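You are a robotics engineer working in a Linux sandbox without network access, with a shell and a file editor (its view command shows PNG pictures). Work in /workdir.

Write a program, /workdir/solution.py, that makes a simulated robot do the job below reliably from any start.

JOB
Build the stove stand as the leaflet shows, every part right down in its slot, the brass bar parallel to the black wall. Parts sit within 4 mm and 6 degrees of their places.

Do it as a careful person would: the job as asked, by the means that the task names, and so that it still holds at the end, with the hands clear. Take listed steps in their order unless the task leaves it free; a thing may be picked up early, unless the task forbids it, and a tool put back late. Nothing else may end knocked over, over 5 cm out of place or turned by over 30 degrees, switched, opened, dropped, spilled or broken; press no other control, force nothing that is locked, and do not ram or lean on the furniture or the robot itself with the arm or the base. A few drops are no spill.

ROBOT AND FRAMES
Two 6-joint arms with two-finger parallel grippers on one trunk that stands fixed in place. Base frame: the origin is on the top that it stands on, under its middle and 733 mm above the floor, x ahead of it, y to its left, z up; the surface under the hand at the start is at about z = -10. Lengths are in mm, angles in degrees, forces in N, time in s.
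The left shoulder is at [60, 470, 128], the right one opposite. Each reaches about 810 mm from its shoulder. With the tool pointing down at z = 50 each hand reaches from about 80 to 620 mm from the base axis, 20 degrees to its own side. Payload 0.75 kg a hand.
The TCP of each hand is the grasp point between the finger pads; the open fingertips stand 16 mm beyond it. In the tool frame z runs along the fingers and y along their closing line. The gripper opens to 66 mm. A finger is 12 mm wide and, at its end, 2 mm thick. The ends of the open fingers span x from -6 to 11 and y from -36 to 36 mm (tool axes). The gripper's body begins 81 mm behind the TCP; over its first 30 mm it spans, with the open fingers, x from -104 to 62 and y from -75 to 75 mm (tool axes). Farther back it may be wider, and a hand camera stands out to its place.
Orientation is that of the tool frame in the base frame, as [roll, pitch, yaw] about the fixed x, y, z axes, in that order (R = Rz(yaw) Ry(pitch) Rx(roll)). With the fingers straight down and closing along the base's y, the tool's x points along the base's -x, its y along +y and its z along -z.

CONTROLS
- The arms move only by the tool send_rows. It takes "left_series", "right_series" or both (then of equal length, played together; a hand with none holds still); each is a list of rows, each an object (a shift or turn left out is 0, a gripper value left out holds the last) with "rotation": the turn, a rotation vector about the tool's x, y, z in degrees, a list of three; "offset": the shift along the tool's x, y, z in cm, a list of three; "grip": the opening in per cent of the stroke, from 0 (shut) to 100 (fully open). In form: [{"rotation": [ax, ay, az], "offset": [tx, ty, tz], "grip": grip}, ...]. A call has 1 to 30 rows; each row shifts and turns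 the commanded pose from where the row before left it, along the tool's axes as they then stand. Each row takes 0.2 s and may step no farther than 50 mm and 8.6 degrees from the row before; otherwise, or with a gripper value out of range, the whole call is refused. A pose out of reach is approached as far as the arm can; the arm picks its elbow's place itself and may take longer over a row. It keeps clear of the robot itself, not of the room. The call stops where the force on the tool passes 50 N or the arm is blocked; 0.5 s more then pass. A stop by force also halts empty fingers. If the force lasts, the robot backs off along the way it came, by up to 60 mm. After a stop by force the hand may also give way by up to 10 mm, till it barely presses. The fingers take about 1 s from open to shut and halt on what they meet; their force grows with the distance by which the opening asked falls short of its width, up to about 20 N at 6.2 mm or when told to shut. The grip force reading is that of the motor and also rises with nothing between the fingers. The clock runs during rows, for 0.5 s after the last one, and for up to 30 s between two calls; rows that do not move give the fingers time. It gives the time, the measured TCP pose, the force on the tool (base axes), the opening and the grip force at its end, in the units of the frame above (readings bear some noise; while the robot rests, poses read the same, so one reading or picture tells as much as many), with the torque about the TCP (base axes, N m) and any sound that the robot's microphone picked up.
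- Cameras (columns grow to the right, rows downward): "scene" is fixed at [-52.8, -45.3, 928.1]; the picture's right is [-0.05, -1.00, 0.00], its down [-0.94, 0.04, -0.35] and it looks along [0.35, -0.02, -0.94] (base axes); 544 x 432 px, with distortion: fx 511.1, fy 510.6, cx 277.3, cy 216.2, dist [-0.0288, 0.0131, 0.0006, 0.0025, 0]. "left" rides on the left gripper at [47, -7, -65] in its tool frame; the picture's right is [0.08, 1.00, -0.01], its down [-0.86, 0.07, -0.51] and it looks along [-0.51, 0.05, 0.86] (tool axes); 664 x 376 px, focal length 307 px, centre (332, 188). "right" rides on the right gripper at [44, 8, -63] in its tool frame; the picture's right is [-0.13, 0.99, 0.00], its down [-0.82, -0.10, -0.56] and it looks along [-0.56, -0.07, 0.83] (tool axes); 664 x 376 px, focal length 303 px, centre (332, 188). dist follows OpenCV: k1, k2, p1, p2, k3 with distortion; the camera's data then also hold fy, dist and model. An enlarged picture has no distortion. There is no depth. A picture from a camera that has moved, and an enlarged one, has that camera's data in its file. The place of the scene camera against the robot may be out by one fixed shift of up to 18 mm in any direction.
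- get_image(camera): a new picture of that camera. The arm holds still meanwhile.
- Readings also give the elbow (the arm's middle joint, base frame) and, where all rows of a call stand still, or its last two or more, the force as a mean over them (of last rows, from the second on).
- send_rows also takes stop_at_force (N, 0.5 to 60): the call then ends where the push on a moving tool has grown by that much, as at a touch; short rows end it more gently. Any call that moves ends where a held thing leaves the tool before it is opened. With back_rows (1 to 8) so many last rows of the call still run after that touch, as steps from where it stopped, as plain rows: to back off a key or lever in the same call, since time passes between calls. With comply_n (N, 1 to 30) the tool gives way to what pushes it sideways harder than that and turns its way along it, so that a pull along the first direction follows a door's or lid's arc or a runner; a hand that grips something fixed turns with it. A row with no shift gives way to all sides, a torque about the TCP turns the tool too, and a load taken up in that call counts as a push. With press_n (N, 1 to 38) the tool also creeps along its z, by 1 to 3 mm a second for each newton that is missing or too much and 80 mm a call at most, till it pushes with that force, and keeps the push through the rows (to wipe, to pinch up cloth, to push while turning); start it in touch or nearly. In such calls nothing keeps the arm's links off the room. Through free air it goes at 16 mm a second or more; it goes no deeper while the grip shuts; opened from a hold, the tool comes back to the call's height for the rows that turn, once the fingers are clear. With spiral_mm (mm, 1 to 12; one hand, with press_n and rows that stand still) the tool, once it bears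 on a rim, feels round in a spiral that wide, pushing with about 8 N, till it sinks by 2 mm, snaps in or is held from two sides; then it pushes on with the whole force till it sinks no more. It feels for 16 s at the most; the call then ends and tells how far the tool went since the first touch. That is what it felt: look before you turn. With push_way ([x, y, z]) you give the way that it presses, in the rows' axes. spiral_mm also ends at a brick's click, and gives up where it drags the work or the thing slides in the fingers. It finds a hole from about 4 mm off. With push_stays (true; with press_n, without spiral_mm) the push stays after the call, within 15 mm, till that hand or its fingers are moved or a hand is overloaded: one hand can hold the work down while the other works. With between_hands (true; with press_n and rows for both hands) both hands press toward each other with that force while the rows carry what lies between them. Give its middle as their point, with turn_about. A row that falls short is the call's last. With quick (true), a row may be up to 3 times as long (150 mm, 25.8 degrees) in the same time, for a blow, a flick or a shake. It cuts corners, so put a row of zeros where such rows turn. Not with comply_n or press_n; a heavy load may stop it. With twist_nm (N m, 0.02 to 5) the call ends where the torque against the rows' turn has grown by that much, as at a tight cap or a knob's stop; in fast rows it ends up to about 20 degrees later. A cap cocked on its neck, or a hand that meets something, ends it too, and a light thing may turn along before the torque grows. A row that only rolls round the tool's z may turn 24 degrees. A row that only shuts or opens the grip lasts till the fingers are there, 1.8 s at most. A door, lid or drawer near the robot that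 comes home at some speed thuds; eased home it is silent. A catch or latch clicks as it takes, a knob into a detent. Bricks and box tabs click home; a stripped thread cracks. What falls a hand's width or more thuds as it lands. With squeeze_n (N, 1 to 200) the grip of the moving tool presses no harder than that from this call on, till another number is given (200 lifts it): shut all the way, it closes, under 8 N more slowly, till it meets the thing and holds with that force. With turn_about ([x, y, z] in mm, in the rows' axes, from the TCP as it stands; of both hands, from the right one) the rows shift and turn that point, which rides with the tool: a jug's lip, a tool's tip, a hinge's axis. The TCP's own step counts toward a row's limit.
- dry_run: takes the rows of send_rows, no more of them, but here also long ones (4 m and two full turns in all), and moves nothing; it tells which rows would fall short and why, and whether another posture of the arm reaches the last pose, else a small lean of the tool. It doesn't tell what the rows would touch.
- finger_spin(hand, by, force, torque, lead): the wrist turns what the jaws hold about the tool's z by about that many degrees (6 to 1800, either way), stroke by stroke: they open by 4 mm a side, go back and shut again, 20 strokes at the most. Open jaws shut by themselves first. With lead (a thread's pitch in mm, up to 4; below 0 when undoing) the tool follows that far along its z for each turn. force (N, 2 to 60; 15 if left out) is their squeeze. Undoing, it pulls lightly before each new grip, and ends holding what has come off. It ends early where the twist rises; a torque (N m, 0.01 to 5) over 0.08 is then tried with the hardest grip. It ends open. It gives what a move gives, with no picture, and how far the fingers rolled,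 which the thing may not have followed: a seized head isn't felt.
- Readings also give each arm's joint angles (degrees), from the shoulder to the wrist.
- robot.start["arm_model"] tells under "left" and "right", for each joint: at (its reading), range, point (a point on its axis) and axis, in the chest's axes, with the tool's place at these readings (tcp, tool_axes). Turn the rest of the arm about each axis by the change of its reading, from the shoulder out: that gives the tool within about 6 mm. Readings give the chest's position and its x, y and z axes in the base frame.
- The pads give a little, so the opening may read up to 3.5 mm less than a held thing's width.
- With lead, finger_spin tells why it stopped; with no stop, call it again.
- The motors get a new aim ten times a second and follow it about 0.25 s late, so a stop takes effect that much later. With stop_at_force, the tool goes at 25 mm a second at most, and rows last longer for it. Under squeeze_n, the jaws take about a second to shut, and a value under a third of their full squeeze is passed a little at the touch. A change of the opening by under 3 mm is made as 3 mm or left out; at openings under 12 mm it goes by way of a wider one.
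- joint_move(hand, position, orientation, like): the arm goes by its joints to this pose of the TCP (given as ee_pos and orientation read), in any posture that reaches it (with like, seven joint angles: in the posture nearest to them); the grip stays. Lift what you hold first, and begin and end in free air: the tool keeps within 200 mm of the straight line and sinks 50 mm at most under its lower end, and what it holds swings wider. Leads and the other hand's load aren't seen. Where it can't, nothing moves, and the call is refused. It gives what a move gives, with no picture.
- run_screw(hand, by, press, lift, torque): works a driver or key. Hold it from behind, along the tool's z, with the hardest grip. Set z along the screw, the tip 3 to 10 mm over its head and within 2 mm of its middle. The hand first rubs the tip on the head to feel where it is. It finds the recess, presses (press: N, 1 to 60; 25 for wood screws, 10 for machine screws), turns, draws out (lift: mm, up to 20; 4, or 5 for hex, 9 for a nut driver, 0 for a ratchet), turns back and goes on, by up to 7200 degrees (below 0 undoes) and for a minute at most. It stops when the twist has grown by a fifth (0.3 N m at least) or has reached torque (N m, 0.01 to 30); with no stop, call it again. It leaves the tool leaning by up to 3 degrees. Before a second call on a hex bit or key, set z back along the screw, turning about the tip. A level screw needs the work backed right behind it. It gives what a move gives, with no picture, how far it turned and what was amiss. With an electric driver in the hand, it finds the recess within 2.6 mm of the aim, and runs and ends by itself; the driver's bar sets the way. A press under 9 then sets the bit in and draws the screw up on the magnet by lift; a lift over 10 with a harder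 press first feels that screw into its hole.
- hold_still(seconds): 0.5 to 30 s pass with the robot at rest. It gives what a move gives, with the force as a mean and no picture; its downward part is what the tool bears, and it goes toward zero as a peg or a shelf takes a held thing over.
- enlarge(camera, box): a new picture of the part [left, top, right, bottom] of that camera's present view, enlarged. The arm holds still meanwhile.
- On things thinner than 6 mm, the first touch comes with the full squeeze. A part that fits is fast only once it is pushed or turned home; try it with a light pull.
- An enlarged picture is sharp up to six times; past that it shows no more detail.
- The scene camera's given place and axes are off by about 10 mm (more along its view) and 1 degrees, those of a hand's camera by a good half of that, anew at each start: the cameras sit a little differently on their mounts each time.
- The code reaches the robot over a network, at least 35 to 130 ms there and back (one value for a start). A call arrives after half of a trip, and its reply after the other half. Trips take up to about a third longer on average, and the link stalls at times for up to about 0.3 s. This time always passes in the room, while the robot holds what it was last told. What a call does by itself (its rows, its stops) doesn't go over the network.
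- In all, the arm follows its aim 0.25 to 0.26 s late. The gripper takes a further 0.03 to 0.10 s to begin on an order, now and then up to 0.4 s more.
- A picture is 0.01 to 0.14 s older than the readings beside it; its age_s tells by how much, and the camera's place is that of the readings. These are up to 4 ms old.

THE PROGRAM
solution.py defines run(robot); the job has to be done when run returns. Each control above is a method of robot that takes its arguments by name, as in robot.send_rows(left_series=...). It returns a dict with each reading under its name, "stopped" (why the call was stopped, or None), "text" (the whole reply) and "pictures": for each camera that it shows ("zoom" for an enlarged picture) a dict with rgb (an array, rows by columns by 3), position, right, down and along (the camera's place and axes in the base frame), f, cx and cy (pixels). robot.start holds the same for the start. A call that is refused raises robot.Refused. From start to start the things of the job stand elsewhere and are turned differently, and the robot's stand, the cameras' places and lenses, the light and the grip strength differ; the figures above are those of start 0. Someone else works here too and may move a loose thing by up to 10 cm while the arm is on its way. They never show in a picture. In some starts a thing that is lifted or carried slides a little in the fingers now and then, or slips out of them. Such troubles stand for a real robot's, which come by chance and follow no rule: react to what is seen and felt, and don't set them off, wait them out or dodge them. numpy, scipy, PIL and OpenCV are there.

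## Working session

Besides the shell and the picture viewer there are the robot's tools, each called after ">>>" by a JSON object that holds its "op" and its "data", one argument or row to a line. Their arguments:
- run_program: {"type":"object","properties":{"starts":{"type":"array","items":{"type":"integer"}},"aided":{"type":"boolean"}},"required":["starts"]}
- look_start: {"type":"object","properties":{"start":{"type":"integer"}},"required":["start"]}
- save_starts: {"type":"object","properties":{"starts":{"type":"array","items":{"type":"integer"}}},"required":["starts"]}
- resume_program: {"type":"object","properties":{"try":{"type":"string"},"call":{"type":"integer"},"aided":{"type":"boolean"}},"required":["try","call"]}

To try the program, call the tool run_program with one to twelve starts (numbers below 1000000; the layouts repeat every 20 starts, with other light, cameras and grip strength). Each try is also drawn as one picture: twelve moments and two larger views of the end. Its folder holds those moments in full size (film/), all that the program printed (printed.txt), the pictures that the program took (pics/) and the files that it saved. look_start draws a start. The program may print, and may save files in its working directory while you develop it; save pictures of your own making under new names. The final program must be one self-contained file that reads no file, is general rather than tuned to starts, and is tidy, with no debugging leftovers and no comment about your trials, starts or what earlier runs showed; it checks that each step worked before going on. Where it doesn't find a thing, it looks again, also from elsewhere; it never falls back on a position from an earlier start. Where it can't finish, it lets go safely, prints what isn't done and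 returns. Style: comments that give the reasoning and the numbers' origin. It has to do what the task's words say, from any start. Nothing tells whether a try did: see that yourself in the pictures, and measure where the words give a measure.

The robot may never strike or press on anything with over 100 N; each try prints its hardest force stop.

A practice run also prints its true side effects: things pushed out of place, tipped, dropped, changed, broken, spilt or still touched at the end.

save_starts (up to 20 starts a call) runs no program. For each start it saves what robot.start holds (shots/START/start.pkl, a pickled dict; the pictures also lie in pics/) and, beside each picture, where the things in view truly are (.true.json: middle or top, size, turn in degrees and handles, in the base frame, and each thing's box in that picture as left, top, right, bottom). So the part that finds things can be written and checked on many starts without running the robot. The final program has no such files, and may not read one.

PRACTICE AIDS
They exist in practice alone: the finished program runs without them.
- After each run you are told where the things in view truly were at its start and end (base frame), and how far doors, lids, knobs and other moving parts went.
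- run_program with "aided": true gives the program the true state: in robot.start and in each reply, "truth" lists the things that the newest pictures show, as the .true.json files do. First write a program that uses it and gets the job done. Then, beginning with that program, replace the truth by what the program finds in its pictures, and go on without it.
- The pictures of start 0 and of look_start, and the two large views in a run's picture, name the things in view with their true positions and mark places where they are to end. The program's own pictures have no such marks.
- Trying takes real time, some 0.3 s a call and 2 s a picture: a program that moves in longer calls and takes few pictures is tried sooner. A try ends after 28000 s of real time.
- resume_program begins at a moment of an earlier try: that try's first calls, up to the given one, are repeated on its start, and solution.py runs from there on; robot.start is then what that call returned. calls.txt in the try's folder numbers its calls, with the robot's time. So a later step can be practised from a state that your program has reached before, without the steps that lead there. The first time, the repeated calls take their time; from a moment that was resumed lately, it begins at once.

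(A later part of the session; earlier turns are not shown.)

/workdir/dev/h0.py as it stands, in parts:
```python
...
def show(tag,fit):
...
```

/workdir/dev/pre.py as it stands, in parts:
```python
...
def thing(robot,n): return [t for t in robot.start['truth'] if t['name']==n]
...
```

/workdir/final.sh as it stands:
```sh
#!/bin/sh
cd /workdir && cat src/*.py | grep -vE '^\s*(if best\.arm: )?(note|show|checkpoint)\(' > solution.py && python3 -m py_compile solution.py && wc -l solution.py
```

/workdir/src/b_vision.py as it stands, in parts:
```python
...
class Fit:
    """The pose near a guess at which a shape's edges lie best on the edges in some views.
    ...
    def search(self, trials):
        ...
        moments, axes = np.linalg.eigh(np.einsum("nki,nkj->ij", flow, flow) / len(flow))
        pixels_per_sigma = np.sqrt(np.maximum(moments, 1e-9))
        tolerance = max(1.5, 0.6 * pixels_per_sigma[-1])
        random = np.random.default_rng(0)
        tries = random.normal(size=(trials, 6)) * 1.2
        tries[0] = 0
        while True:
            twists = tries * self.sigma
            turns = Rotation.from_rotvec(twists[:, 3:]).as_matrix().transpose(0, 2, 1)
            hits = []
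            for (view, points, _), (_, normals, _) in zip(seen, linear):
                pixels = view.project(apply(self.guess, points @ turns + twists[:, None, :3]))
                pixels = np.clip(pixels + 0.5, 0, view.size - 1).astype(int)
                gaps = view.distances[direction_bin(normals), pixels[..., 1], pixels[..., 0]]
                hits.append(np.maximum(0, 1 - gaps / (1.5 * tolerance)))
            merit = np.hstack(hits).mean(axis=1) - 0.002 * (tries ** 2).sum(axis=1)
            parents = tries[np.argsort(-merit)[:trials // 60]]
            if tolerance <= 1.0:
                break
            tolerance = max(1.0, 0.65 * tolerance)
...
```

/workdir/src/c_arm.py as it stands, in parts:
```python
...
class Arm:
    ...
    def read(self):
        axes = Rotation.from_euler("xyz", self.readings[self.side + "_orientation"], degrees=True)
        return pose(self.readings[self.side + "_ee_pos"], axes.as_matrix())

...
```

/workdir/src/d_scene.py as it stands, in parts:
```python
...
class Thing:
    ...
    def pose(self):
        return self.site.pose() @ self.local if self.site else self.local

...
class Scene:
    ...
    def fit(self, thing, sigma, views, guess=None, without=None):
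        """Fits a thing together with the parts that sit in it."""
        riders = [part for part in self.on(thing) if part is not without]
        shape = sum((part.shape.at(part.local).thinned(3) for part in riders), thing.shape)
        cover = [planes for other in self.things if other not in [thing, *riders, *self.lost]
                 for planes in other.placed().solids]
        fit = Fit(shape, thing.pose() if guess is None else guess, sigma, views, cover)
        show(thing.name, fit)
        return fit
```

View /workdir/start0/pics/000_scene.png

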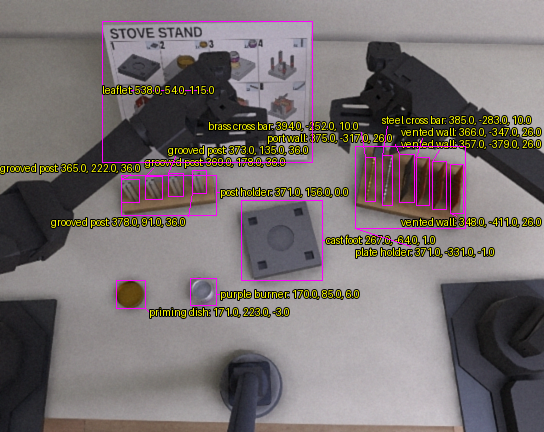

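```bash
cd /workdir && python3 - <<'E'
import re
p='src/d_scene.py'; s=open(p).read()
old="""        fit = Fit(shape, thing.pose() if guess is None else guess, sigma, views, cover)
        show(thing.name, fit)
        return fit
"""
assert old in s
s=s.replace(old,"""        return Fit(shape, thing.pose() if guess is None else guess, sigma, views, cover)
""")
open(p,'w').write(s)
p='src/b_vision.py'; s=open(p).read()
s=s.replace("            turns = Rotation.from_rotvec","            spins = Rotation.from_rotvec").replace("points @ turns + twists","points @ spins + twists")
open(p,'w').write(s)
E
grep -n -B2 -A2 -E '^\s*(if best\.arm: )?(note|show|checkpoint)\(' src/*.py | cut -c1-150 | head -150; ./final.sh; python3 dev/lint.py; cat dev/verdict.py
```

```text
src/c_arm.py-244-            end[3:] -= np.clip(np.linalg.solve(slopes[:, 3:], expected), -DEG, DEG)
src/c_arm.py-245-            self.approach(end, RUN_UP * (0, 1, 1, 1, 1, 1))
src/c_arm.py:246:            note("  align", error(self.pose()) * (1, 1, 1 / DEG), (self.pose() - T)[2, 3], misfit())
src/c_arm.py-247-            expected = error(self.pose()) * max(0.35, 0.7 - 0.15 * attempt)
src/c_arm.py-248-
--
src/c_arm.py-258-            self.follow(self.line(self.aim, self.forward(self.joints() + ahead), 50))
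src/c_arm.py-259-            lead = lead + gain * (self.motors(T) - self.joints())
src/c_arm.py:260:            note("drag", d6(inv(T) @ self.pose()), lead / DEG, self.force())
src/c_arm.py-261-            if norm(self.force()) > 30 or norm((self.pose() - T)[:3, 3]) > 25:
src/c_arm.py-262-                return False
--
src/d_scene.py-156-        partner = self.limb(self.other(arm), self.other(arm).pose())
src/d_scene.py-157-        gaps = [distance(self.limb(arm, T), [partner]) for T in way[::2] + way[-1:]]
src/d_scene.py:158:        note("route", arm.side, height, room, min(gaps))
src/d_scene.py-159-        things = self.obstacles(bare=True)
src/d_scene.py-160-        rooms = [self.room(hand.at(T), things) for T in way] if room < 0 else [room]
--
src/e_survey.py-29-            fit = Fit(Shape(outline.points, outline.directions), np.eye(4),
src/e_survey.py-30-                      spread(5, 5, 5, .4, .4, .4), views[-2:], trials=4000)
src/e_survey.py:31:            note("mount", arm.side, untwist(fit.pose)[:3], fit.support)
src/e_survey.py-32-            if fit.support > FOUND:
src/e_survey.py-33-                arm.mount = inv(fit.pose) @ arm.mount
--
src/e_survey.py-45-    _, size, guess = max(options)
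src/e_survey.py-46-    fit = Fit(SHAPES["foot"].scaled(size), guess, spread(6, 6, 15, 3, 3, 3), [view], trials=3000)
src/e_survey.py:47:    show("sight", fit)
src/e_survey.py-48-    # With this much freedom, a false fit gets up to two thirds of its edges borne out.
src/e_survey.py-49-    return (fit.pose, size) if fit.support > 0.8 and fit.count > 150 else None
--
src/e_survey.py-100-    start = np.r_[first[:3, 3], yaw_of(first) / DEG, np.zeros(27)]
src/e_survey.py-101-    solution = least_squares(misfit, start, loss="soft_l1", f_scale=2, max_nfev=60, ftol=1e-4)
src/e_survey.py:102:    note("joints", len(sightings), solution.x[:5], solution.fun[26:].reshape(-1, 6).std(0))
src/e_survey.py-103-    if np.mean(abs(solution.fun[26:].reshape(-1, 6)).max(axis=1) > 8) > 0.25:
src/e_survey.py-104-        raise Trouble("the sightings of the foot don't agree")
--
src/e_survey.py-184-        for group in rests(scene, thing):
src/e_survey.py-185-            for score, guess in overhead.find(thing.shape, group, bonus):
src/e_survey.py:186:                note("candidate", thing.name, score, apply(guess, thing.height / 2 * Z), guess[:3, 2], yaw_of(guess) / DEG)
src/e_survey.py-187-                thing.put(guess)
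src/e_survey.py-188-                if not thing.lies():        # the slots on it have to keep their order
--
src/e_survey.py-210-        evidence = overhead.read(scores, apply(middle, np.outer(steps, X)))
src/e_survey.py-211-        ends.append(steps[np.argmax(np.cumsum(evidence - 0.15))] + side * 10)
src/e_survey.py:212:    note("leaflet", score, middle[:2, 3], yaw_of(middle) / DEG, ends)
src/e_survey.py-213-    if score > 0.25:
src/e_survey.py-214-        # It is up to 300 high and leans back by at least 0.6 of that.
--
src/e_survey.py-263-    # Walls reach up to 76 and bars to 34.
src/e_survey.py-264-    slots = sorted(PLATE_SLOTS, key=lambda x: support("brass bar", x) - support("black wall", x))
src/e_survey.py:265:    note("slots", slots, [colour(x, 60) @ (1, -1, 0) for x in slots[:4]], [colour(x, 29) @ (1, 0, -1) for x in slots[4:]])
src/e_survey.py-266-    return (sorted(slots[:4], key=lambda x: colour(x, 60) @ (-1, 1, 0))
src/e_survey.py-267-            + sorted(slots[4:], key=lambda x: colour(x, 29) @ (-1, 0, 1)))
--
src/f_handle.py-43-                best = Plan(cost + min(picks) + min(puts), arm, part, symmetries[np.argmin(picks)],
src/f_handle.py-44-                            grip, seats[np.argmin(puts)])
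src/f_handle.py:45:    if best.arm: note("PLAN", best.part.name, best.arm.side, best.cost, np.arcsin(best.grip[2, 0]) / DEG)
src/f_handle.py-46-    return best if best.arm else None
src/f_handle.py-47-
--
src/f_handle.py-69-               in product((350, 430), (42, 30, 18), (0, -25, 25, -50, 50))] + [arm.folded(45)]
src/f_handle.py-70-    merits, now = np.array([merit(T) for T in choices]), merit(arm.pose())
src/f_handle.py:71:    note("watch", merits.max(), now)
src/f_handle.py-72-    for k in np.argsort(-merits + 0.003 * np.arange(len(merits)))[:8]:
src/f_handle.py-73-        if merits[k] > now + 0.15:
--
src/f_handle.py-139-        raise Trouble(f"the {part.name} doesn't show in the fingers")
src/f_handle.py-140-    part.put(fit.pose, arm)
src/f_handle.py:141:    note("grip", part.kind, d6(part.local @ part.grip), [round(f.support, 2) for f in fits.values()])
src/f_handle.py-142-    if angle_between(guess, fit.pose) > 15 * DEG:       # the hand's posture has to be planned anew
src/f_handle.py-143-        raise Trouble(f"the {part.name} has swivelled in the fingers")
--
src/f_handle.py-160-                    guide.put(fit.pose, scene.foot)
src/f_handle.py-161-                found.append(apply(inv(mouth) @ guide.local, guide.height * Z))
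src/f_handle.py:162:        note("tops", kind, found)
src/f_handle.py-163-        return sorted(found, key=lambda top: top[axis])
src/f_handle.py-164-
--
src/f_handle.py-184-    middle = part.height / 2 * Z
src/f_handle.py-185-    turned = untwist(error)[3:] * (1, 1, not part.round)
src/f_handle.py:186:    note("seated?", part.name, apply(error, middle) - middle, turned / DEG)
src/f_handle.py-187-    return norm(apply(error, middle) - middle) < 3.2 and norm(turned) < 5 * DEG
src/f_handle.py-188-
--
src/f_handle.py-227-            break
src/f_handle.py-228-    lower(arm, goal, clear)
src/f_handle.py:229:    note("at", d6(inv(goal) @ arm.pose()))
src/f_handle.py-230-    # Fingers too far down the dish or the burner would keep it out of its seat.
src/f_handle.py-231-    error = (arm.pose() - goal)[:3, 3]
--
src/f_handle.py-233-        raise Trouble(f"the fingers don't get round the {part.name}")
src/f_handle.py-234-    arm.open_to(0)
src/f_handle.py:235:    note("shut", d6(inv(goal) @ arm.pose()), arm.gap(), part.width())
src/f_handle.py-236-    if not holds(arm, part):
src/f_handle.py-237-        raise scene.lose(part)
--
src/f_handle.py-261-    free = scene.fit(part, spread(4, 1, 6, 1, 10, .01), views)
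src/f_handle.py-262-    high = apply(free.pose - home, part.shape.points)[:, 2].max()
src/f_handle.py:263:    note("home?", high, down.support, free.support)
src/f_handle.py-264-    return down.support > max(0.4, free.support - 0.15) or high < 3.5 + part.entry() / 12
src/f_handle.py-265-
--
src/f_handle.py-285-
src/f_handle.py-286-    arm.align(shift(z=clear + 4) @ mouth @ inv(part.local), part.local[:3, 3], misfit)
src/f_handle.py:287:    note("aligned", d6(inv(mouth) @ part.pose()), aside)
src/f_handle.py-288-    arm.nudge((depth() - 7) * Z)
src/f_handle.py:289:    note("ENTRY", part.kind, depth() > 3.3, d6(inv(mouth) @ part.pose()), arm.force())
src/f_handle.py-290-    # A part that stands on the rim lets the soft arm sink by up to 3 mm. A wall that is caught by
src/f_handle.py-291-    # one corner swivels about it, which takes the hand farther along than the grooves would let it.
--
src/f_handle.py-299-        arm.nudge(-stroke * Z, 45)
src/f_handle.py-300-        lag = max(0, lag + stroke - (depth() - before))
src/f_handle.py:301:        note("down", d6(inv(mouth) @ part.pose()), part.entry(), lag, arm.force())
src/f_handle.py-302-    # A part that has slid down in the fingers meanwhile is home before the hand is.
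src/f_handle.py-303-    if part.entry() - depth() > max(3, 0.3 * part.entry()):
--
src/f_handle.py-306-        if part.kind == "bar" and norm((home - part.pose())[:2, 3]) > 1.5:
src/f_handle.py-307-            arm.nudge((home - part.pose())[:3, 3] * (1, 1, 0), 20)
src/f_handle.py:308:            note("centre", d6(inv(home) @ part.pose()), arm.force())
src/f_handle.py-309-    return looks_home(scene, plan)
src/f_handle.py-310-
--
src/g_drag.py-93-    for _ in range(8):
src/g_drag.py-94-        now = stretch(scene, scene.foot.pose(), steps)
src/g_drag.py:95:        note("stretch", now)
src/g_drag.py-96-        if now < 8:
src/g_drag.py-97-            return
--
src/g_drag.py-101-            return
src/g_drag.py-102-        drag = min(drags, key=lambda drag: drag.cost)
src/g_drag.py:103:        note("DRAG", now, drag.stretch, drag.lever, drag.arm.side, drag.socket, d6(inv(drag.path[0]) @ drag.path[-1]))
src/g_drag.py-104-        # The forecast is rough, so look again after 80 mm.
src/g_drag.py-105-        if not drag_foot(scene, drag.arm, drag.socket, drag.path[:9]):
--
src/h_rescue.py-25-        raise Trouble(f"no hand gets at the {part.name}")
src/h_rescue.py-26-    arm, spot = plan.arm, scene.foot.pose() @ plan.seat
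src/h_rescue.py:27:    note("ASIDE", part.name, spot[:3, 3])
src/h_rescue.py-28-    pick(scene, plan)
src/h_rescue.py-29-    scene.travel(arm, arm.within_reach(shift(z=45) @ spot @ inv(part.local), 1))
--
src/h_rescue.py-33-        arm.reach(shift(z=12) @ spot @ inv(part.local))
src/h_rescue.py-34-    lower(arm, shift(z=-1) @ spot @ inv(part.local), 13)
src/h_rescue.py:35:    note("stood", d6(inv(spot) @ part.pose()), arm.force())
src/h_rescue.py-36-    release(scene, arm, part)
src/h_rescue.py-37-    part.put(shift(*(part.pose() - spot)[:2, 3]) @ spot)
--
src/h_rescue.py-60-        if thing.kind == "bar":
src/h_rescue.py-61-            found.update(dict.fromkeys(fallen_bars(scene, thing, site, views)))
src/h_rescue.py:62:        note("slot?", [(round(float(promise(fit)), 2), int(bool(s))) for fit, s in found.items()])
src/h_rescue.py-63-        if any(promise(fit) > 0.7 for fit in found):
2229 solution.py
unused def run
nodoc misfit 9
undefined set()
word 184 # as a whole and is found at run time. Each thing's origin is the middle of its underside.
word 620 # behind, as the readings show. The run-up to a pose is longer than that lag in each joint.
word 2194 """Looks the whole stand over, as a later step may have disturbed an earlier part."""
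import sys,re,glob
for d in sorted(glob.glob(f'/workdir/runs/{sys.argv[1]}_*')): print(d, [x.split('/')[-1] for x in glob.glob(d+'/*') if 'ck' not in x]); break
```

>>> {"op": "run_program", "data": {
  "starts": [180,181,182,183,184,185,186,187,188,189,190,191],
  "aided": false
}}

```text
start 180: the program ran to its end; ended at 742 s after 465 calls; force stops 0; side effects: none; picture: runs/040_start180/film.png
truly, at the start (base frame, mm): cast foot middle [267.0, -64.0, 1.0], turned 10.0 degrees; priming dish middle [171.0, 223.0, -3.0], turned 68.0 degrees; purple burner middle [170.0, 85.0, 6.0], turned 158.0 degrees; grooved post middle [365.0, 221.0, 36.0], turned 96.0 degrees; grooved post middle [369.0, 178.0, 36.0], turned 96.0 degrees; grooved post middle [373.0, 135.0, 36.0], turned -172.0 degrees; grooved post middle [378.0, 91.0, 36.0], turned -82.0 degrees; vented wall middle [348.0, -411.0, 26.0], turned 164.0 degrees; vented wall middle [357.0, -379.0, 26.0], turned 164.0 degrees; vented wall middle [366.0, -347.0, 26.0], turned 164.0 degrees; port wall middle [375.0, -317.0, 26.0], turned 164.0 degrees; brass cross bar middle [394.0, -252.0, 10.0], turned 164.0 degrees; steel cross bar middle [385.0, -284.0, 10.0], turned 164.0 degrees; leaflet middle [538.0, 54.0, 115.0], turned -91.0 degrees; post holder middle [371.0, 156.0, 0.0], turned -84.0 degrees; plate holder middle [371.0, -331.0, -1.0], turned -106.0 degrees
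truly, at the end (base frame, mm): cast foot middle [263.0, -45.0, 1.0], turned 18.0 degrees; priming dish middle [264.0, -46.0, 13.0], turned -179.0 degrees; purple burner middle [264.0, -46.0, 23.0], turned 145.0 degrees; grooved post middle [321.0, -74.0, 35.0], turned 18.0 degrees; grooved post middle [234.0, -103.0, 35.0], turned 108.0 degrees; grooved post middle [206.0, -16.0, 35.0], turned -162.0 degrees; grooved post middle [292.0, 12.0, 35.0], turned -72.0 degrees; vented wall middle [249.0, -3.0, 42.0], turned -162.0 degrees; vented wall middle [306.0, -31.0, 42.0], turned -72.0 degrees; vented wall middle [278.0, -89.0, 42.0], turned -162.0 degrees; port wall middle [220.0, -60.0, 42.0], turned -72.0 degrees; brass cross bar middle [264.0, -45.0, 72.0], turned -72.0 degrees; steel cross bar middle [264.0, -45.0, 72.0], turned -162.0 degrees; plate holder middle [369.0, -335.0, -1.0], turned -106.0 degrees; post holder middle [365.0, 164.0, 0.0], turned -84.0 degrees
The stand is built.

start 181: the program ran to its end; ended at 848 s after 516 calls; force stops 0; side effects: none; picture: runs/040_start181/film.png
truly, at the start (base frame, mm): cast foot middle [421.0, -88.0, 5.0], turned -92.0 degrees; purple burner middle [201.0, 9.0, 12.0], turned 35.0 degrees; grooved post middle [403.0, 249.0, 51.0], turned 97.0 degrees; grooved post middle [410.0, 192.0, 51.0], turned -80.0 degrees; grooved post middle [417.0, 135.0, 51.0], turned -80.0 degrees; grooved post middle [423.0, 78.0, 51.0], turned 97.0 degrees; vented wall middle [257.0, -464.0, 38.0], turned 163.0 degrees; vented wall middle [270.0, -423.0, 38.0], turned 163.0 degrees; vented wall middle [283.0, -381.0, 38.0], turned 163.0 degrees; port wall middle [295.0, -342.0, 38.0],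 turned 163.0 degrees; brass cross bar middle [321.0, -257.0, 18.0], turned 163.0 degrees; steel cross bar middle [309.0, -298.0, 18.0], turned -17.0 degrees; post holder middle [413.0, 163.0, 4.0], turned -83.0 degrees; plate holder middle [289.0, -360.0, 3.0], turned -107.0 degrees; leaflet middle [693.0, 9.0, 134.0], turned -104.0 degrees
truly, at the end (base frame, mm): cast foot middle [281.0, -20.0, 5.0], turned -66.0 degrees; priming dish middle [281.0, -20.0, 21.0], turned -115.0 degrees; purple burner middle [283.0, -20.0, 35.0], turned 59.0 degrees; grooved post middle [360.0, -51.0, 50.0], turned 24.0 degrees; grooved post middle [251.0, -98.0, 50.0], turned -66.0 degrees; grooved post middle [313.0, 58.0, 50.0], turned -66.0 degrees; grooved post middle [203.0, 10.0, 50.0], turned 114.0 degrees; vented wall middle [335.0, 4.0, 59.0], turned 114.0 degrees; vented wall middle [259.0, 34.0, 59.0], turned 24.0 degrees; vented wall middle [307.0, -74.0, 59.0], turned -156.0 degrees; port wall middle [228.0, -43.0, 59.0], turned -66.0 degrees; brass cross bar middle [284.0, -20.0, 98.0], turned -66.0 degrees; steel cross bar middle [284.0, -19.0, 98.0], turned 24.0 degrees; plate holder middle [288.0, -364.0, 3.0], turned -107.0 degrees; post holder middle [406.0, 169.0, 4.0], turned -82.0 degrees
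The stand is built.

start 182: the program ran to its end; ended at 719 s after 466 calls; force stops 0; side effects: none; picture: runs/040_start182/film.png
truly, at the start (base frame, mm): cast foot middle [270.0, 16.0, 8.0], turned 4.0 degrees; priming dish middle [509.0, 213.0, 4.0], turned -127.0 degrees; purple burner middle [225.0, 238.0, 15.0], turned 58.0 degrees; grooved post middle [392.0, 328.0, 50.0], turned -11.0 degrees; grooved post middle [376.0, 280.0, 50.0], turned 72.0 degrees; grooved post middle [360.0, 231.0, 50.0], turned 72.0 degrees; grooved post middle [345.0, 182.0, 50.0], turned 72.0 degrees; vented wall middle [266.0, -334.0, 38.0], turned -167.0 degrees; vented wall middle [258.0, -297.0, 38.0], turned -167.0 degrees; vented wall middle [249.0, -259.0, 38.0], turned -167.0 degrees; port wall middle [241.0, -223.0, 38.0], turned -167.0 degrees; brass cross bar middle [223.0, -145.0, 20.0], turned -167.0 degrees; steel cross bar middle [231.0, -183.0, 20.0], turned -167.0 degrees; post holder middle [368.0, 255.0, 7.0], turned -108.0 degrees; plate holder middle [245.0, -240.0, 6.0], turned -77.0 degrees; leaflet middle [575.0, -70.0, 128.0], turned -103.0 degrees
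truly, at the end (base frame, mm): cast foot middle [259.0, -1.0, 8.0], turned 13.0 degrees; priming dish middle [260.0, -1.0, 23.0], turned -175.0 degrees; purple burner middle [259.0, -2.0, 35.0], turned 101.0 degrees; grooved post middle [323.0, -41.0, 49.0], turned -77.0 degrees; grooved post middle [219.0, -65.0, 49.0], turned 13.0 degrees; grooved post middle [299.0, 63.0, 49.0], turned 13.0 degrees; grooved post middle [195.0, 39.0, 49.0], turned 13.0 degrees; vented wall middle [248.0, 51.0, 57.0], turned 12.0 degrees; vented wall middle [312.0, 10.0, 57.0], turned 103.0 degrees; vented wall middle [272.0, -52.0, 57.0], turned -167.0 degrees; port wall middle [207.0, -13.0, 57.0], turned -77.0 degrees; brass cross bar middle [261.0, -1.0, 91.0], turned -77.0 degrees; steel cross bar middle [260.0, -1.0, 91.0], turned -168.0 degrees; post holder middle [366.0, 256.0, 7.0], turned -108.0 degrees; plate holder middle [245.0, -240.0, 6.0], turned -77.0 degrees
The stand is built.

start 183: the program ran to its end; ended at 762 s after 471 calls; force stops 0; side effects: none; picture: runs/040_start183/film.png
truly, at the start (base frame, mm): cast foot middle [225.0, 63.0, 10.0], turned 76.0 degrees; priming dish middle [286.0, 240.0, 6.0], turned -148.0 degrees; purple burner middle [365.0, -65.0, 16.0], turned 161.0 degrees; grooved post middle [442.0, 282.0, 51.0], turned 58.0 degrees; grooved post middle [420.0, 236.0, 51.0], turned 149.0 degrees; grooved post middle [399.0, 190.0, 51.0], turned 65.0 degrees; grooved post middle [377.0, 144.0, 51.0], turned 161.0 degrees; vented wall middle [228.0, -330.0, 39.0], turned 166.0 degrees; vented wall middle [238.0, -292.0, 39.0], turned 166.0 degrees; vented wall middle [247.0, -255.0, 39.0], turned 166.0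 degrees; port wall middle [257.0, -218.0, 39.0], turned 166.0 degrees; brass cross bar middle [276.0, -143.0, 21.0], turned 166.0 degrees; steel cross bar middle [267.0, -180.0, 21.0], turned 166.0 degrees; post holder middle [409.0, 213.0, 9.0], turned -115.0 degrees; plate holder middle [252.0, -236.0, 8.0], turned -104.0 degrees; leaflet middle [648.0, 28.0, 136.0], turned -112.0 degrees
truly, at the end (base frame, mm): cast foot middle [198.0, -8.0, 10.0], turned 82.0 degrees; priming dish middle [198.0, -8.0, 24.0], turned -125.0 degrees; purple burner middle [197.0, -9.0, 36.0], turned -55.0 degrees; grooved post middle [139.0, -54.0, 50.0], turned -8.0 degrees; grooved post middle [243.0, -67.0, 50.0], turned -97.0 degrees; grooved post middle [257.0, 38.0, 50.0], turned -6.0 degrees; grooved post middle [153.0, 51.0, 50.0], turned 83.0 degrees; vented wall middle [205.0, 44.0, 58.0], turned -8.0 degrees; vented wall middle [250.0, -14.0, 58.0], turned -98.0 degrees; vented wall middle [192.0, -61.0, 58.0], turned 172.0 degrees; port wall middle [146.0, -1.0, 58.0], turned -98.0 degrees; brass cross bar middle [198.0, -8.0, 92.0], turned -97.0 degrees; steel cross bar middle [197.0, -7.0, 92.0], turned 172.0 degrees; plate holder middle [252.0, -238.0, 8.0], turned -104.0 degrees; post holder middle [409.0, 213.0, 9.0], turned -115.0 degrees
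The stand is built.

start 184: the program ran to its end; ended at 709 s after 448 calls; force stops 0; side effects: none; picture: runs/040_start184/film.png
truly, at the start (base frame, mm): cast foot middle [233.0, 3.0, 3.0], turned -176.0 degrees; priming dish middle [430.0, 11.0, -1.0], turned -2.0 degrees; purple burner middle [227.0, 182.0, 8.0], turned -29.0 degrees; grooved post middle [328.0, 344.0, 41.0], turned 101.0 degrees; grooved post middle [337.0, 298.0, 41.0], turned 101.0 degrees; grooved post middle [346.0, 252.0, 41.0], turned -169.0 degrees; grooved post middle [354.0, 206.0, 41.0], turned 101.0 degrees; vented wall middle [246.0, -305.0, 30.0], turned 148.0 degrees; vented wall middle [264.0, -274.0, 30.0], turned 148.0 degrees; vented wall middle [283.0, -244.0, 30.0], turned -31.0 degrees; port wall middle [301.0, -215.0, 30.0], turned 148.0 degrees; brass cross bar middle [340.0, -153.0, 13.0], turned 148.0 degrees; steel cross bar middle [321.0, -183.0, 13.0], turned 148.0 degrees; post holder middle [341.0, 275.0, 2.0], turned -79.0 degrees; plate holder middle [293.0, -229.0, 1.0], turned -122.0 degrees; leaflet middle [579.0, -78.0, 124.0], turned -100.0 degrees
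truly, at the end (base frame, mm): cast foot middle [233.0, 3.0, 3.0], turned -176.0 degrees; priming dish middle [234.0, 3.0, 16.0], turned 89.0 degrees; purple burner middle [234.0, 3.0, 27.0], turned -25.0 degrees; grooved post middle [285.0, -43.0, 40.0], turned 4.0 degrees; grooved post middle [182.0, 48.0, 40.0], turned 3.0 degrees; grooved post middle [279.0, 55.0, 40.0], turned -176.0 degrees; grooved post middle [188.0, -49.0, 40.0], turned 94.0 degrees; vented wall middle [230.0, 51.0, 47.0], turned 4.0 degrees; vented wall middle [282.0, 5.0, 47.0], turned -86.0 degrees; vented wall middle [237.0, -46.0, 47.0], turned 3.0 degrees; port wall middle [184.0, 0.0, 47.0], turned -86.0 degrees; brass cross bar middle [233.0, 3.0, 79.0], turned -86.0 degrees; steel cross bar middle [234.0, 2.0, 79.0], turned -177.0 degrees; post holder middle [339.0, 279.0, 2.0], turned -80.0 degrees; plate holder middle [285.0, -240.0, 1.0], turned -123.0 degrees
The stand is built.

start 185: the program ran to its end; ended at 724 s after 463 calls; force stops 0; side effects: none; picture: runs/040_start185/film.png
truly, at the start (base frame, mm): cast foot middle [185.0, 61.0, 8.0], turned -69.0 degrees; priming dish middle [164.0, 254.0, 4.0], turned 169.0 degrees; purple burner middle [355.0, 39.0, 13.0], turned -81.0 degrees; grooved post middle [377.0, 327.0, 47.0], turned 77.0 degrees; grooved post middle [366.0, 280.0, 47.0], turned 77.0 degrees; grooved post middle [355.0, 233.0, 47.0], turned 77.0 degrees; grooved post middle [344.0, 186.0, 47.0], turned 161.0 degrees; vented wall middle [267.0, -311.0, 36.0], turned 166.0 degrees; vented wall middle [276.0, -276.0, 36.0], turned 166.0 degrees; vented wall middle [285.0, -240.0, 36.0], turned 166.0 degrees; port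 wall middle [294.0, -205.0, 36.0], turned 166.0 degrees; brass cross bar middle [312.0, -134.0, 18.0], turned 166.0 degrees; steel cross bar middle [303.0, -169.0, 18.0], turned 166.0 degrees; post holder middle [360.0, 257.0, 7.0], turned -103.0 degrees; leaflet middle [586.0, 136.0, 125.0], turned -93.0 degrees; plate holder middle [289.0, -222.0, 6.0], turned -104.0 degrees
truly, at the end (base frame, mm): cast foot middle [176.0, 33.0, 8.0], turned -64.0 degrees; priming dish middle [176.0, 33.0, 21.0], turned 168.0 degrees; purple burner middle [176.0, 33.0, 33.0], turned -85.0 degrees; grooved post middle [152.0, -34.0, 46.0], turned 26.0 degrees; grooved post middle [243.0, 10.0, 46.0], turned 26.0 degrees; grooved post middle [109.0, 57.0, 46.0], turned 25.0 degrees; grooved post middle [199.0, 100.0, 46.0], turned 116.0 degrees; vented wall middle [153.0, 77.0, 53.0], turned -154.0 degrees; vented wall middle [222.0, 55.0, 53.0], turned 116.0 degrees; vented wall middle [197.0, -12.0, 53.0], turned -154.0 degrees; port wall middle [130.0, 11.0, 53.0], turned -65.0 degrees; brass cross bar middle [175.0, 32.0, 86.0], turned -64.0 degrees; steel cross bar middle [175.0, 33.0, 86.0], turned -155.0 degrees; post holder middle [358.0, 258.0, 7.0], turned -103.0 degrees; plate holder middle [289.0, -223.0, 6.0], turned -104.0 degrees
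The stand is built.

start 186: the program ran to its end; ended at 702 s after 449 calls; force stops 0; side effects: none; picture: runs/040_start186/film.png
truly, at the start (base frame, mm): cast foot middle [276.0, 18.0, 5.0], turned 22.0 degrees; priming dish middle [388.0, 102.0, 1.0], turned 10.0 degrees; purple burner middle [150.0, 275.0, 11.0], turned -116.0 degrees; grooved post middle [348.0, 326.0, 46.0], turned 104.0 degrees; grooved post middle [360.0, 277.0, 46.0], turned 104.0 degrees; grooved post middle [373.0, 228.0, 46.0], turned 104.0 degrees; grooved post middle [385.0, 178.0, 46.0], turned -161.0 degrees; vented wall middle [414.0, -363.0, 34.0], turned -143.0 degrees; vented wall middle [391.0, -331.0, 34.0], turned -143.0 degrees; vented wall middle [368.0, -300.0, 34.0], turned -143.0 degrees; port wall middle [345.0, -269.0, 34.0], turned -143.0 degrees; brass cross bar middle [299.0, -207.0, 16.0], turned -143.0 degrees; steel cross bar middle [322.0, -238.0, 16.0], turned -143.0 degrees; plate holder middle [356.0, -285.0, 3.0], turned -53.0 degrees; post holder middle [366.0, 252.0, 4.0], turned -76.0 degrees; leaflet middle [699.0, -8.0, 140.0], turned -77.0 degrees
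truly, at the end (base frame, mm): cast foot middle [275.0, 18.0, 5.0], turned 22.0 degrees; priming dish middle [275.0, 18.0, 19.0], turned 68.0 degrees; purple burner middle [275.0, 17.0, 31.0], turned -123.0 degrees; grooved post middle [304.0, 87.0, 45.0], turned 23.0 degrees; grooved post middle [206.0, 46.0, 45.0], turned 111.0 degrees; grooved post middle [247.0, -52.0, 45.0], turned 111.0 degrees; grooved post middle [345.0, -11.0, 45.0], turned -157.0 degrees; vented wall middle [296.0, -32.0, 53.0], turned -158.0 degrees; vented wall middle [255.0, 66.0, 53.0], turned 22.0 degrees; vented wall middle [325.0, 38.0, 53.0], turned 113.0 degrees; port wall middle [227.0, -3.0, 53.0], turned -67.0 degrees; brass cross bar middle [275.0, 17.0, 87.0], turned -67.0 degrees; steel cross bar middle [276.0, 17.0, 87.0], turned -157.0 degrees; plate holder middle [359.0, -289.0, 3.0], turned -54.0 degrees; post holder middle [365.0, 253.0, 4.0], turned -76.0 degrees
The stand is built.

start 187: the program ran to its end; ended at 790 s after 476 calls; force stops 0; side effects: none; picture: runs/040_start187/film.png
truly, at the start (base frame, mm): cast foot middle [193.0, -54.0, 11.0], turned -167.0 degrees; priming dish middle [317.0, 187.0, 6.0], turned -123.0 degrees; purple burner middle [576.0, 395.0, 17.0], turned -70.0 degrees; grooved post middle [452.0, 181.0, 54.0], turned 104.0 degrees; grooved post middle [470.0, 130.0, 54.0], turned 110.0 degrees; grooved post middle [489.0, 80.0, 54.0], turned -63.0 degrees; grooved post middle [508.0, 29.0, 54.0], turned 110.0 degrees; vented wall middle [425.0, -332.0, 42.0], turned 5.0 degrees; vented wall middle [421.0, -291.0, 42.0], turned -174.0 degrees; vented wall middle [417.0, -250.0, 42.0], turned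 -174.0 degrees; port wall middle [413.0, -209.0, 42.0], turned -174.0 degrees; brass cross bar middle [405.0, -128.0, 22.0], turned -174.0 degrees; steel cross bar middle [409.0, -168.0, 22.0], turned 6.0 degrees; plate holder middle [415.0, -230.0, 8.0], turned -84.0 degrees; post holder middle [480.0, 105.0, 9.0], turned -70.0 degrees; leaflet middle [673.0, -62.0, 131.0], turned -100.0 degrees
truly, at the end (base frame, mm): cast foot middle [193.0, -54.0, 11.0], turned -167.0 degrees; priming dish middle [194.0, -55.0, 26.0], turned -173.0 degrees; purple burner middle [194.0, -54.0, 39.0], turned -153.0 degrees; grooved post middle [261.0, -96.0, 53.0], turned 103.0 degrees; grooved post middle [151.0, -121.0, 53.0], turned 103.0 degrees; grooved post middle [235.0, 13.0, 53.0], turned -166.0 degrees; grooved post middle [125.0, -13.0, 53.0], turned 13.0 degrees; vented wall middle [181.0, 0.0, 61.0], turned 14.0 degrees; vented wall middle [248.0, -41.0, 61.0], turned -76.0 degrees; vented wall middle [207.0, -109.0, 61.0], turned -167.0 degrees; port wall middle [138.0, -66.0, 61.0], turned -76.0 degrees; brass cross bar middle [195.0, -53.0, 98.0], turned -76.0 degrees; steel cross bar middle [195.0, -53.0, 98.0], turned 12.0 degrees; plate holder middle [415.0, -230.0, 8.0], turned -84.0 degrees
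The stand is built.

start 188: the program ran to its end; ended at 747 s after 480 calls; force stops 0; side effects: none; picture: runs/040_start188/film.png
truly, at the start (base frame, mm): cast foot middle [340.0, 83.0, 9.0], turned 101.0 degrees; priming dish middle [214.0, 203.0, 6.0], turned -167.0 degrees; purple burner middle [253.0, 351.0, 14.0], turned 162.0 degrees; grooved post middle [427.0, 334.0, 45.0], turned 78.0 degrees; grooved post middle [417.0, 291.0, 45.0], turned 78.0 degrees; grooved post middle [408.0, 248.0, 45.0], turned 78.0 degrees; grooved post middle [399.0, 204.0, 45.0], turned 78.0 degrees; vented wall middle [383.0, -238.0, 35.0], turned -178.0 degrees; vented wall middle [382.0, -204.0, 35.0], turned -178.0 degrees; vented wall middle [381.0, -170.0, 35.0], turned -178.0 degrees; port wall middle [380.0, -138.0, 35.0], turned -178.0 degrees; brass cross bar middle [377.0, -70.0, 19.0], turned -178.0 degrees; steel cross bar middle [378.0, -103.0, 19.0], turned -178.0 degrees; plate holder middle [380.0, -154.0, 7.0], turned -88.0 degrees; leaflet middle [595.0, 59.0, 116.0], turned -80.0 degrees; post holder middle [413.0, 269.0, 8.0], turned -102.0 degrees
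truly, at the end (base frame, mm): cast foot middle [269.0, 12.0, 9.0], turned 103.0 degrees; priming dish middle [270.0, 12.0, 21.0], turned -151.0 degrees; purple burner middle [271.0, 13.0, 32.0], turned 148.0 degrees; grooved post middle [324.0, -23.0, 44.0], turned 13.0 degrees; grooved post middle [214.0, 47.0, 44.0], turned 103.0 degrees; grooved post middle [303.0, 67.0, 44.0], turned 103.0 degrees; grooved post middle [234.0, -43.0, 44.0], turned 12.0 degrees; vented wall middle [259.0, 57.0, 51.0], turned 13.0 degrees; vented wall middle [313.0, 21.0, 51.0], turned 103.0 degrees; vented wall middle [280.0, -33.0, 51.0], turned -167.0 degrees; port wall middle [223.0, 2.0, 51.0], turned -77.0 degrees; brass cross bar middle [269.0, 11.0, 81.0], turned 104.0 degrees; steel cross bar middle [269.0, 12.0, 81.0], turned -168.0 degrees; post holder middle [408.0, 270.0, 8.0], turned -103.0 degrees; plate holder middle [380.0, -155.0, 7.0], turned -88.0 degrees
The stand is built.

start 189: the program ran to its end; ended at 721 s after 448 calls; force stops 0; side effects: none; picture: runs/040_start189/film.png
truly, at the start (base frame, mm): cast foot middle [213.0, 0.0, 11.0], turned -172.0 degrees; priming dish middle [361.0, -4.0, 7.0], turned -85.0 degrees; purple burner middle [267.0, 259.0, 16.0], turned -92.0 degrees; grooved post middle [398.0, 334.0, 48.0], turned 87.0 degrees; grooved post middle [396.0, 288.0, 48.0], turned 87.0 degrees; grooved post middle [393.0, 242.0, 48.0], turned 87.0 degrees; grooved post middle [391.0, 196.0, 48.0], turned 87.0 degrees; vented wall middle [306.0, -317.0, 37.0], turned -168.0 degrees; vented wall middle [298.0, -283.0, 37.0], turned -168.0 degrees; vented wall middle [291.0, -249.0, 37.0], turned -168.0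 degrees; port wall middle [284.0, -216.0, 37.0], turned -168.0 degrees; brass cross bar middle [269.0, -146.0, 21.0], turned -168.0 degrees; steel cross bar middle [276.0, -181.0, 21.0], turned -168.0 degrees; post holder middle [395.0, 265.0, 10.0], turned -93.0 degrees; plate holder middle [287.0, -232.0, 9.0], turned -78.0 degrees; leaflet middle [558.0, -17.0, 130.0], turned -95.0 degrees
truly, at the end (base frame, mm): cast foot middle [213.0, 0.0, 11.0], turned -172.0 degrees; priming dish middle [213.0, 0.0, 24.0], turned -107.0 degrees; purple burner middle [213.0, 0.0, 35.0], turned -114.0 degrees; grooved post middle [267.0, -41.0, 47.0], turned 9.0 degrees; grooved post middle [173.0, -55.0, 47.0], turned 8.0 degrees; grooved post middle [253.0, 54.0, 47.0], turned 9.0 degrees; grooved post middle [159.0, 40.0, 47.0], turned 8.0 degrees; vented wall middle [206.0, 46.0, 54.0], turned 8.0 degrees; vented wall middle [261.0, 6.0, 54.0], turned -81.0 degrees; vented wall middle [220.0, -48.0, 54.0], turned -172.0 degrees; port wall middle [166.0, -7.0, 54.0], turned -81.0 degrees; brass cross bar middle [213.0, -1.0, 85.0], turned -82.0 degrees; steel cross bar middle [214.0, 0.0, 85.0], turned -172.0 degrees; post holder middle [393.0, 266.0, 10.0], turned -93.0 degrees; plate holder middle [287.0, -233.0, 9.0], turned -78.0 degrees
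The stand is built.

start 190: the program ran to its end; ended at 679 s after 428 calls; force stops 0; side effects: none; picture: runs/040_start190/film.png
truly, at the start (base frame, mm): cast foot middle [285.0, -26.0, 6.0], turned -69.0 degrees; priming dish middle [157.0, 221.0, 2.0], turned 36.0 degrees; purple burner middle [120.0, 23.0, 11.0], turned 19.0 degrees; grooved post middle [367.0, 311.0, 42.0], turned 79.0 degrees; grooved post middle [362.0, 267.0, 42.0], turned 83.0 degrees; grooved post middle [357.0, 223.0, 42.0], turned 83.0 degrees; grooved post middle [351.0, 178.0, 42.0], turned 83.0 degrees; vented wall middle [144.0, -344.0, 32.0], turned -179.0 degrees; vented wall middle [143.0, -311.0, 32.0], turned -179.0 degrees; vented wall middle [142.0, -277.0, 32.0], turned -179.0 degrees; port wall middle [141.0, -244.0, 32.0], turned -179.0 degrees; brass cross bar middle [140.0, -175.0, 15.0], turned -179.0 degrees; steel cross bar middle [140.0, -209.0, 15.0], turned -179.0 degrees; leaflet middle [512.0, -115.0, 118.0], turned -101.0 degrees; plate holder middle [142.0, -260.0, 4.0], turned -89.0 degrees; post holder middle [359.0, 245.0, 5.0], turned -97.0 degrees
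truly, at the end (base frame, mm): cast foot middle [285.0, -26.0, 6.0], turned -69.0 degrees; priming dish middle [284.0, -26.0, 18.0], turned 56.0 degrees; purple burner middle [284.0, -26.0, 29.0], turned 9.0 degrees; grooved post middle [345.0, -53.0, 41.0], turned 22.0 degrees; grooved post middle [258.0, -86.0, 41.0], turned 22.0 degrees; grooved post middle [311.0, 34.0, 41.0], turned 22.0 degrees; grooved post middle [224.0, 0.0, 41.0], turned 21.0 degrees; vented wall middle [302.0, -70.0, 48.0], turned -159.0 degrees; vented wall middle [269.0, 17.0, 48.0], turned 22.0 degrees; vented wall middle [328.0, -10.0, 48.0], turned 111.0 degrees; port wall middle [241.0, -44.0, 48.0], turned -69.0 degrees; brass cross bar middle [285.0, -27.0, 78.0], turned -69.0 degrees; steel cross bar middle [285.0, -27.0, 78.0], turned -159.0 degrees; post holder middle [358.0, 246.0, 5.0], turned -96.0 degrees; plate holder middle [142.0, -260.0, 4.0], turned -89.0 degrees
The stand is built.

start 191: the program ran to its end; ended at 895 s after 533 calls; force stops 0; side effects: none; picture: runs/040_start191/film.png
truly, at the start (base frame, mm): cast foot middle [439.0, -70.0, 3.0], turned -114.0 degrees; priming dish middle [205.0, 181.0, -1.0], turned -153.0 degrees; purple burner middle [465.0, 371.0, 9.0], turned 177.0 degrees; grooved post middle [569.0, 194.0, 44.0], turned 152.0 degrees; grooved post middle [543.0, 151.0, 44.0], turned -31.0 degrees; grooved post middle [517.0, 108.0, 44.0], turned 59.0 degrees; grooved post middle [491.0, 66.0, 44.0], turned -28.0 degrees; vented wall middle [399.0, -416.0, 32.0], turned -175.0 degrees; vented wall middle [395.0, -378.0, 32.0], turned -176.0 degrees; vented wall middle [392.0, -340.0, 32.0], turned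 -175.0 degrees; port wall middle [389.0, -304.0, 32.0], turned -175.0 degrees; brass cross bar middle [383.0, -226.0, 14.0], turned -175.0 degrees; steel cross bar middle [386.0, -264.0, 14.0], turned -175.0 degrees; plate holder middle [391.0, -321.0, 1.0], turned -85.0 degrees; post holder middle [530.0, 130.0, 2.0], turned -121.0 degrees
truly, at the end (base frame, mm): cast foot middle [303.0, -36.0, 3.0], turned -151.0 degrees; priming dish middle [304.0, -37.0, 17.0], turned -22.0 degrees; purple burner middle [304.0, -38.0, 29.0], turned -63.0 degrees; grooved post middle [283.0, -107.0, 43.0], turned 119.0 degrees; grooved post middle [374.0, -57.0, 43.0], turned -61.0 degrees; grooved post middle [232.0, -15.0, 43.0], turned 29.0 degrees; grooved post middle [324.0, 35.0, 43.0], turned -61.0 degrees; vented wall middle [349.0, -12.0, 50.0], turned 119.0 degrees; vented wall middle [279.0, 9.0, 50.0], turned 29.0 degrees; vented wall middle [330.0, -82.0, 50.0], turned -151.0 degrees; port wall middle [258.0, -61.0, 50.0], turned -61.0 degrees; brass cross bar middle [304.0, -36.0, 84.0], turned -61.0 degrees; steel cross bar middle [305.0, -36.0, 84.0], turned -152.0 degrees; plate holder middle [391.0, -322.0, 1.0], turned -85.0 degrees
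The stand is built.
```

```bash
cd /workdir && cp solution.py old/final040.py && cat > dev/judge.py <<'E'
import sys, numpy as np
# per line: start; then x y z yaw for foot, dish, burner, 4 posts, 3 red, black, brass, steel
for line in open(sys.argv[1]):
    if not line.strip(): continue
    st, rest = line.split(':'); a = np.array(rest.replace(',', ' ').split(), float).reshape(13, 4)
    f = a[0]; c, s_ = np.cos(np.radians(f[3])), np.sin(np.radians(f[3]))
    p = (a[1:, :3] - f[:3]) @ np.array([[c, -s_, 0], [s_, c, 0], [0, 0, 1]])
    s = np.linalg.norm(p[2:6, :2] - p[2:6, :2].mean(0), axis=1).mean() / (52 * 2 ** .5)
    z = np.array([26, 38] + [51.5] * 4 + [59] * 4 + [93] * 2) - 12
    goal = np.c_[np.round(p[:, :2] / (52 * s)) * 52, z] * s
    e = p - goal; d = np.linalg.norm(e, axis=1)
    yaw = abs((a[3:, 3] - f[3] + 45) % 90 - 45)
    par = abs((a[11, 3] - a[10, 3] + 90) % 180 - 90); cross = abs((a[12, 3] - a[11, 3]) % 180 - 90)
    seats = len({tuple(g[:2].round()) for g in goal[2:10]})
    print(st, 'scale %.2f worst %.1f mm (part %d) height %.1f yaw %d brass||black %d steel-cross %d distinct seats %d' % (s, d.max(), d.argmax(), abs(e[:, 2]).max(), yaw.max(), par, cross, seats))
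E
cat > dev/e040.txt <<'E'
180: 263 -45 1 18, 264 -46 13 0, 264 -46 23 0, 321 -74 35 18, 234 -103 35 108, 206 -16 35 -162, 292 12 35 -72, 249 -3 42 -162, 306 -31 42 -72, 278 -89 42 -162, 220 -60 42 -72, 264 -45 72 -72, 264 -45 72 -162
181: 281 -20 5 -66, 281 -20 21 0, 283 -20 35 0, 360 -51 50 24, 251 -98 50 -66, 313 58 50 -66, 203 10 50 114, 335 4 59 114, 259 34 59 24, 307 -74 59 -156, 228 -43 59 -66, 284 -20 98 -66, 284 -19 98 24
182: 259 -1 8 13, 260 -1 23 0, 259 -2 35 0, 323 -41 49 -77, 219 -65 49 13, 299 63 49 13, 195 39 49 13, 248 51 57 12, 312 10 57 103, 272 -52 57 -167, 207 -13 57 -77, 261 -1 91 -77, 260 -1 91 -168
183: 198 -8 10 82, 198 -8 24 0, 197 -9 36 0, 139 -54 50 -8, 243 -67 50 -97, 257 38 50 -6, 153 51 50 83, 205 44 58 -8, 250 -14 58 -98, 192 -61 58 172, 146 -1 58 -98, 198 -8 92 -97, 197 -7 92 172
184: 233 3 3 -176, 234 3 16 0, 234 3 27 0, 285 -43 40 4, 182 48 40 3, 279 55 40 -176, 188 -49 40 94, 230 51 47 4, 282 5 47 -86, 237 -46 47 3, 184 0 47 -86, 233 3 79 -86, 234 2 79 -177
185: 176 33 8 -64, 176 33 21 0, 176 33 33 0, 152 -34 46 26, 243 10 46 26, 109 57 46 25, 199 100 46 116, 153 77 53 -154, 222 55 53 116, 197 -12 53 -154, 130 11 53 -65, 175 32 86 -64, 175 33 86 -155
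186: 275 18 5 22, 275 18 19 0, 275 17 31 0, 304 87 45 23, 206 46 45 111, 247 -52 45 111, 345 -11 45 -157, 296 -32 53 -158, 255 66 53 22, 325 38 53 113, 227 -3 53 -67, 275 17 87 -67, 276 17 87 -157
187: 193 -54 11 -167, 194 -55 26 0, 194 -54 39 0, 261 -96 53 103, 151 -121 53 103, 235 13 53 -166, 125 -13 53 13, 181 0 61 14, 248 -41 61 -76, 207 -109 61 -167, 138 -66 61 -76, 195 -53 98 -76, 195 -53 98 12
188: 269 12 9 103, 270 12 21 0, 271 13 32 0, 324 -23 44 13, 214 47 44 103, 303 67 44 103, 234 -43 44 12, 259 57 51 13, 313 21 51 103, 280 -33 51 -167, 223 2 51 -77, 269 11 81 104, 269 12 81 -168
189: 213 0 11 -172, 213 0 24 0, 213 0 35 0, 267 -41 47 9, 173 -55 47 8, 253 54 47 9, 159 40 47 8, 206 46 54 8, 261 6 54 -81, 220 -48 54 -172, 166 -7 54 -81, 213 -1 85 -82, 214 0 85 -172
190: 285 -26 6 -69, 284 -26 18 0, 284 -26 29 0, 345 -53 41 22, 258 -86 41 22, 311 34 41 22, 224 0 41 21, 302 -70 48 -159, 269 17 48 22, 328 -10 48 111, 241 -44 48 -69, 285 -27 78 -69, 285 -27 78 -159
191: 303 -36 3 -151, 304 -37 17 0, 304 -38 29 0, 283 -107 43 119, 374 -57 43 -61, 232 -15 43 29, 324 35 43 -61, 349 -12 50 119, 279 9 50 29, 330 -82 50 -151, 258 -61 50 -61, 304 -36 84 -61, 305 -36 84 -152
E
python3 dev/judge.py dev/e040.txt; ls runs/040_start191; head -5 runs/040_start191/calls.txt | cut -c1-200; grep -il -E "left the tool|thud|blocked" runs/040_*/calls.txt
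```

```text
180 scale 0.88 worst 1.6 mm (part 1) height 0.8 yaw 0 brass||black 0 steel-cross 0 distinct seats 8
181 scale 1.14 worst 3.2 mm (part 11) height 0.4 yaw 0 brass||black 0 steel-cross 0 distinct seats 8
182 scale 1.03 worst 2.0 mm (part 10) height 0.8 yaw 1 brass||black 0 steel-cross 1 distinct seats 8
183 scale 1.01 worst 1.6 mm (part 8) height 0.4 yaw 2 brass||black 1 steel-cross 1 distinct seats 8
184 scale 0.94 worst 1.5 mm (part 7) height 0.4 yaw 1 brass||black 0 steel-cross 1 distinct seats 8
185 scale 0.97 worst 1.5 mm (part 6) height 0.5 yaw 1 brass||black 1 steel-cross 1 distinct seats 8
186 scale 1.02 worst 1.7 mm (part 9) height 0.7 yaw 1 brass||black 0 steel-cross 0 distinct seats 8
187 scale 1.08 worst 2.3 mm (part 10) height 0.7 yaw 1 brass||black 0 steel-cross 2 distinct seats 8
188 scale 0.88 worst 2.2 mm (part 1) height 0.4 yaw 1 brass||black 1 steel-cross 2 distinct seats 8
189 scale 0.92 worst 1.4 mm (part 6) height 0.4 yaw 1 brass||black 1 steel-cross 0 distinct seats 8
190 scale 0.90 worst 1.4 mm (part 9) height 0.5 yaw 1 brass||black 0 steel-cross 0 distinct seats 8
191 scale 1.01 worst 2.2 mm (part 1) height 0.5 yaw 1 brass||black 0 steel-cross 1 distinct seats 8
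calls.txt
film
film.png
pics
printed.txt
solution.py
1 0.8 s joint_move
2 1.9 s send_rows
3 2.7 s joint_move
4 3.8 s send_rows
5 7.8 s send_rows
```

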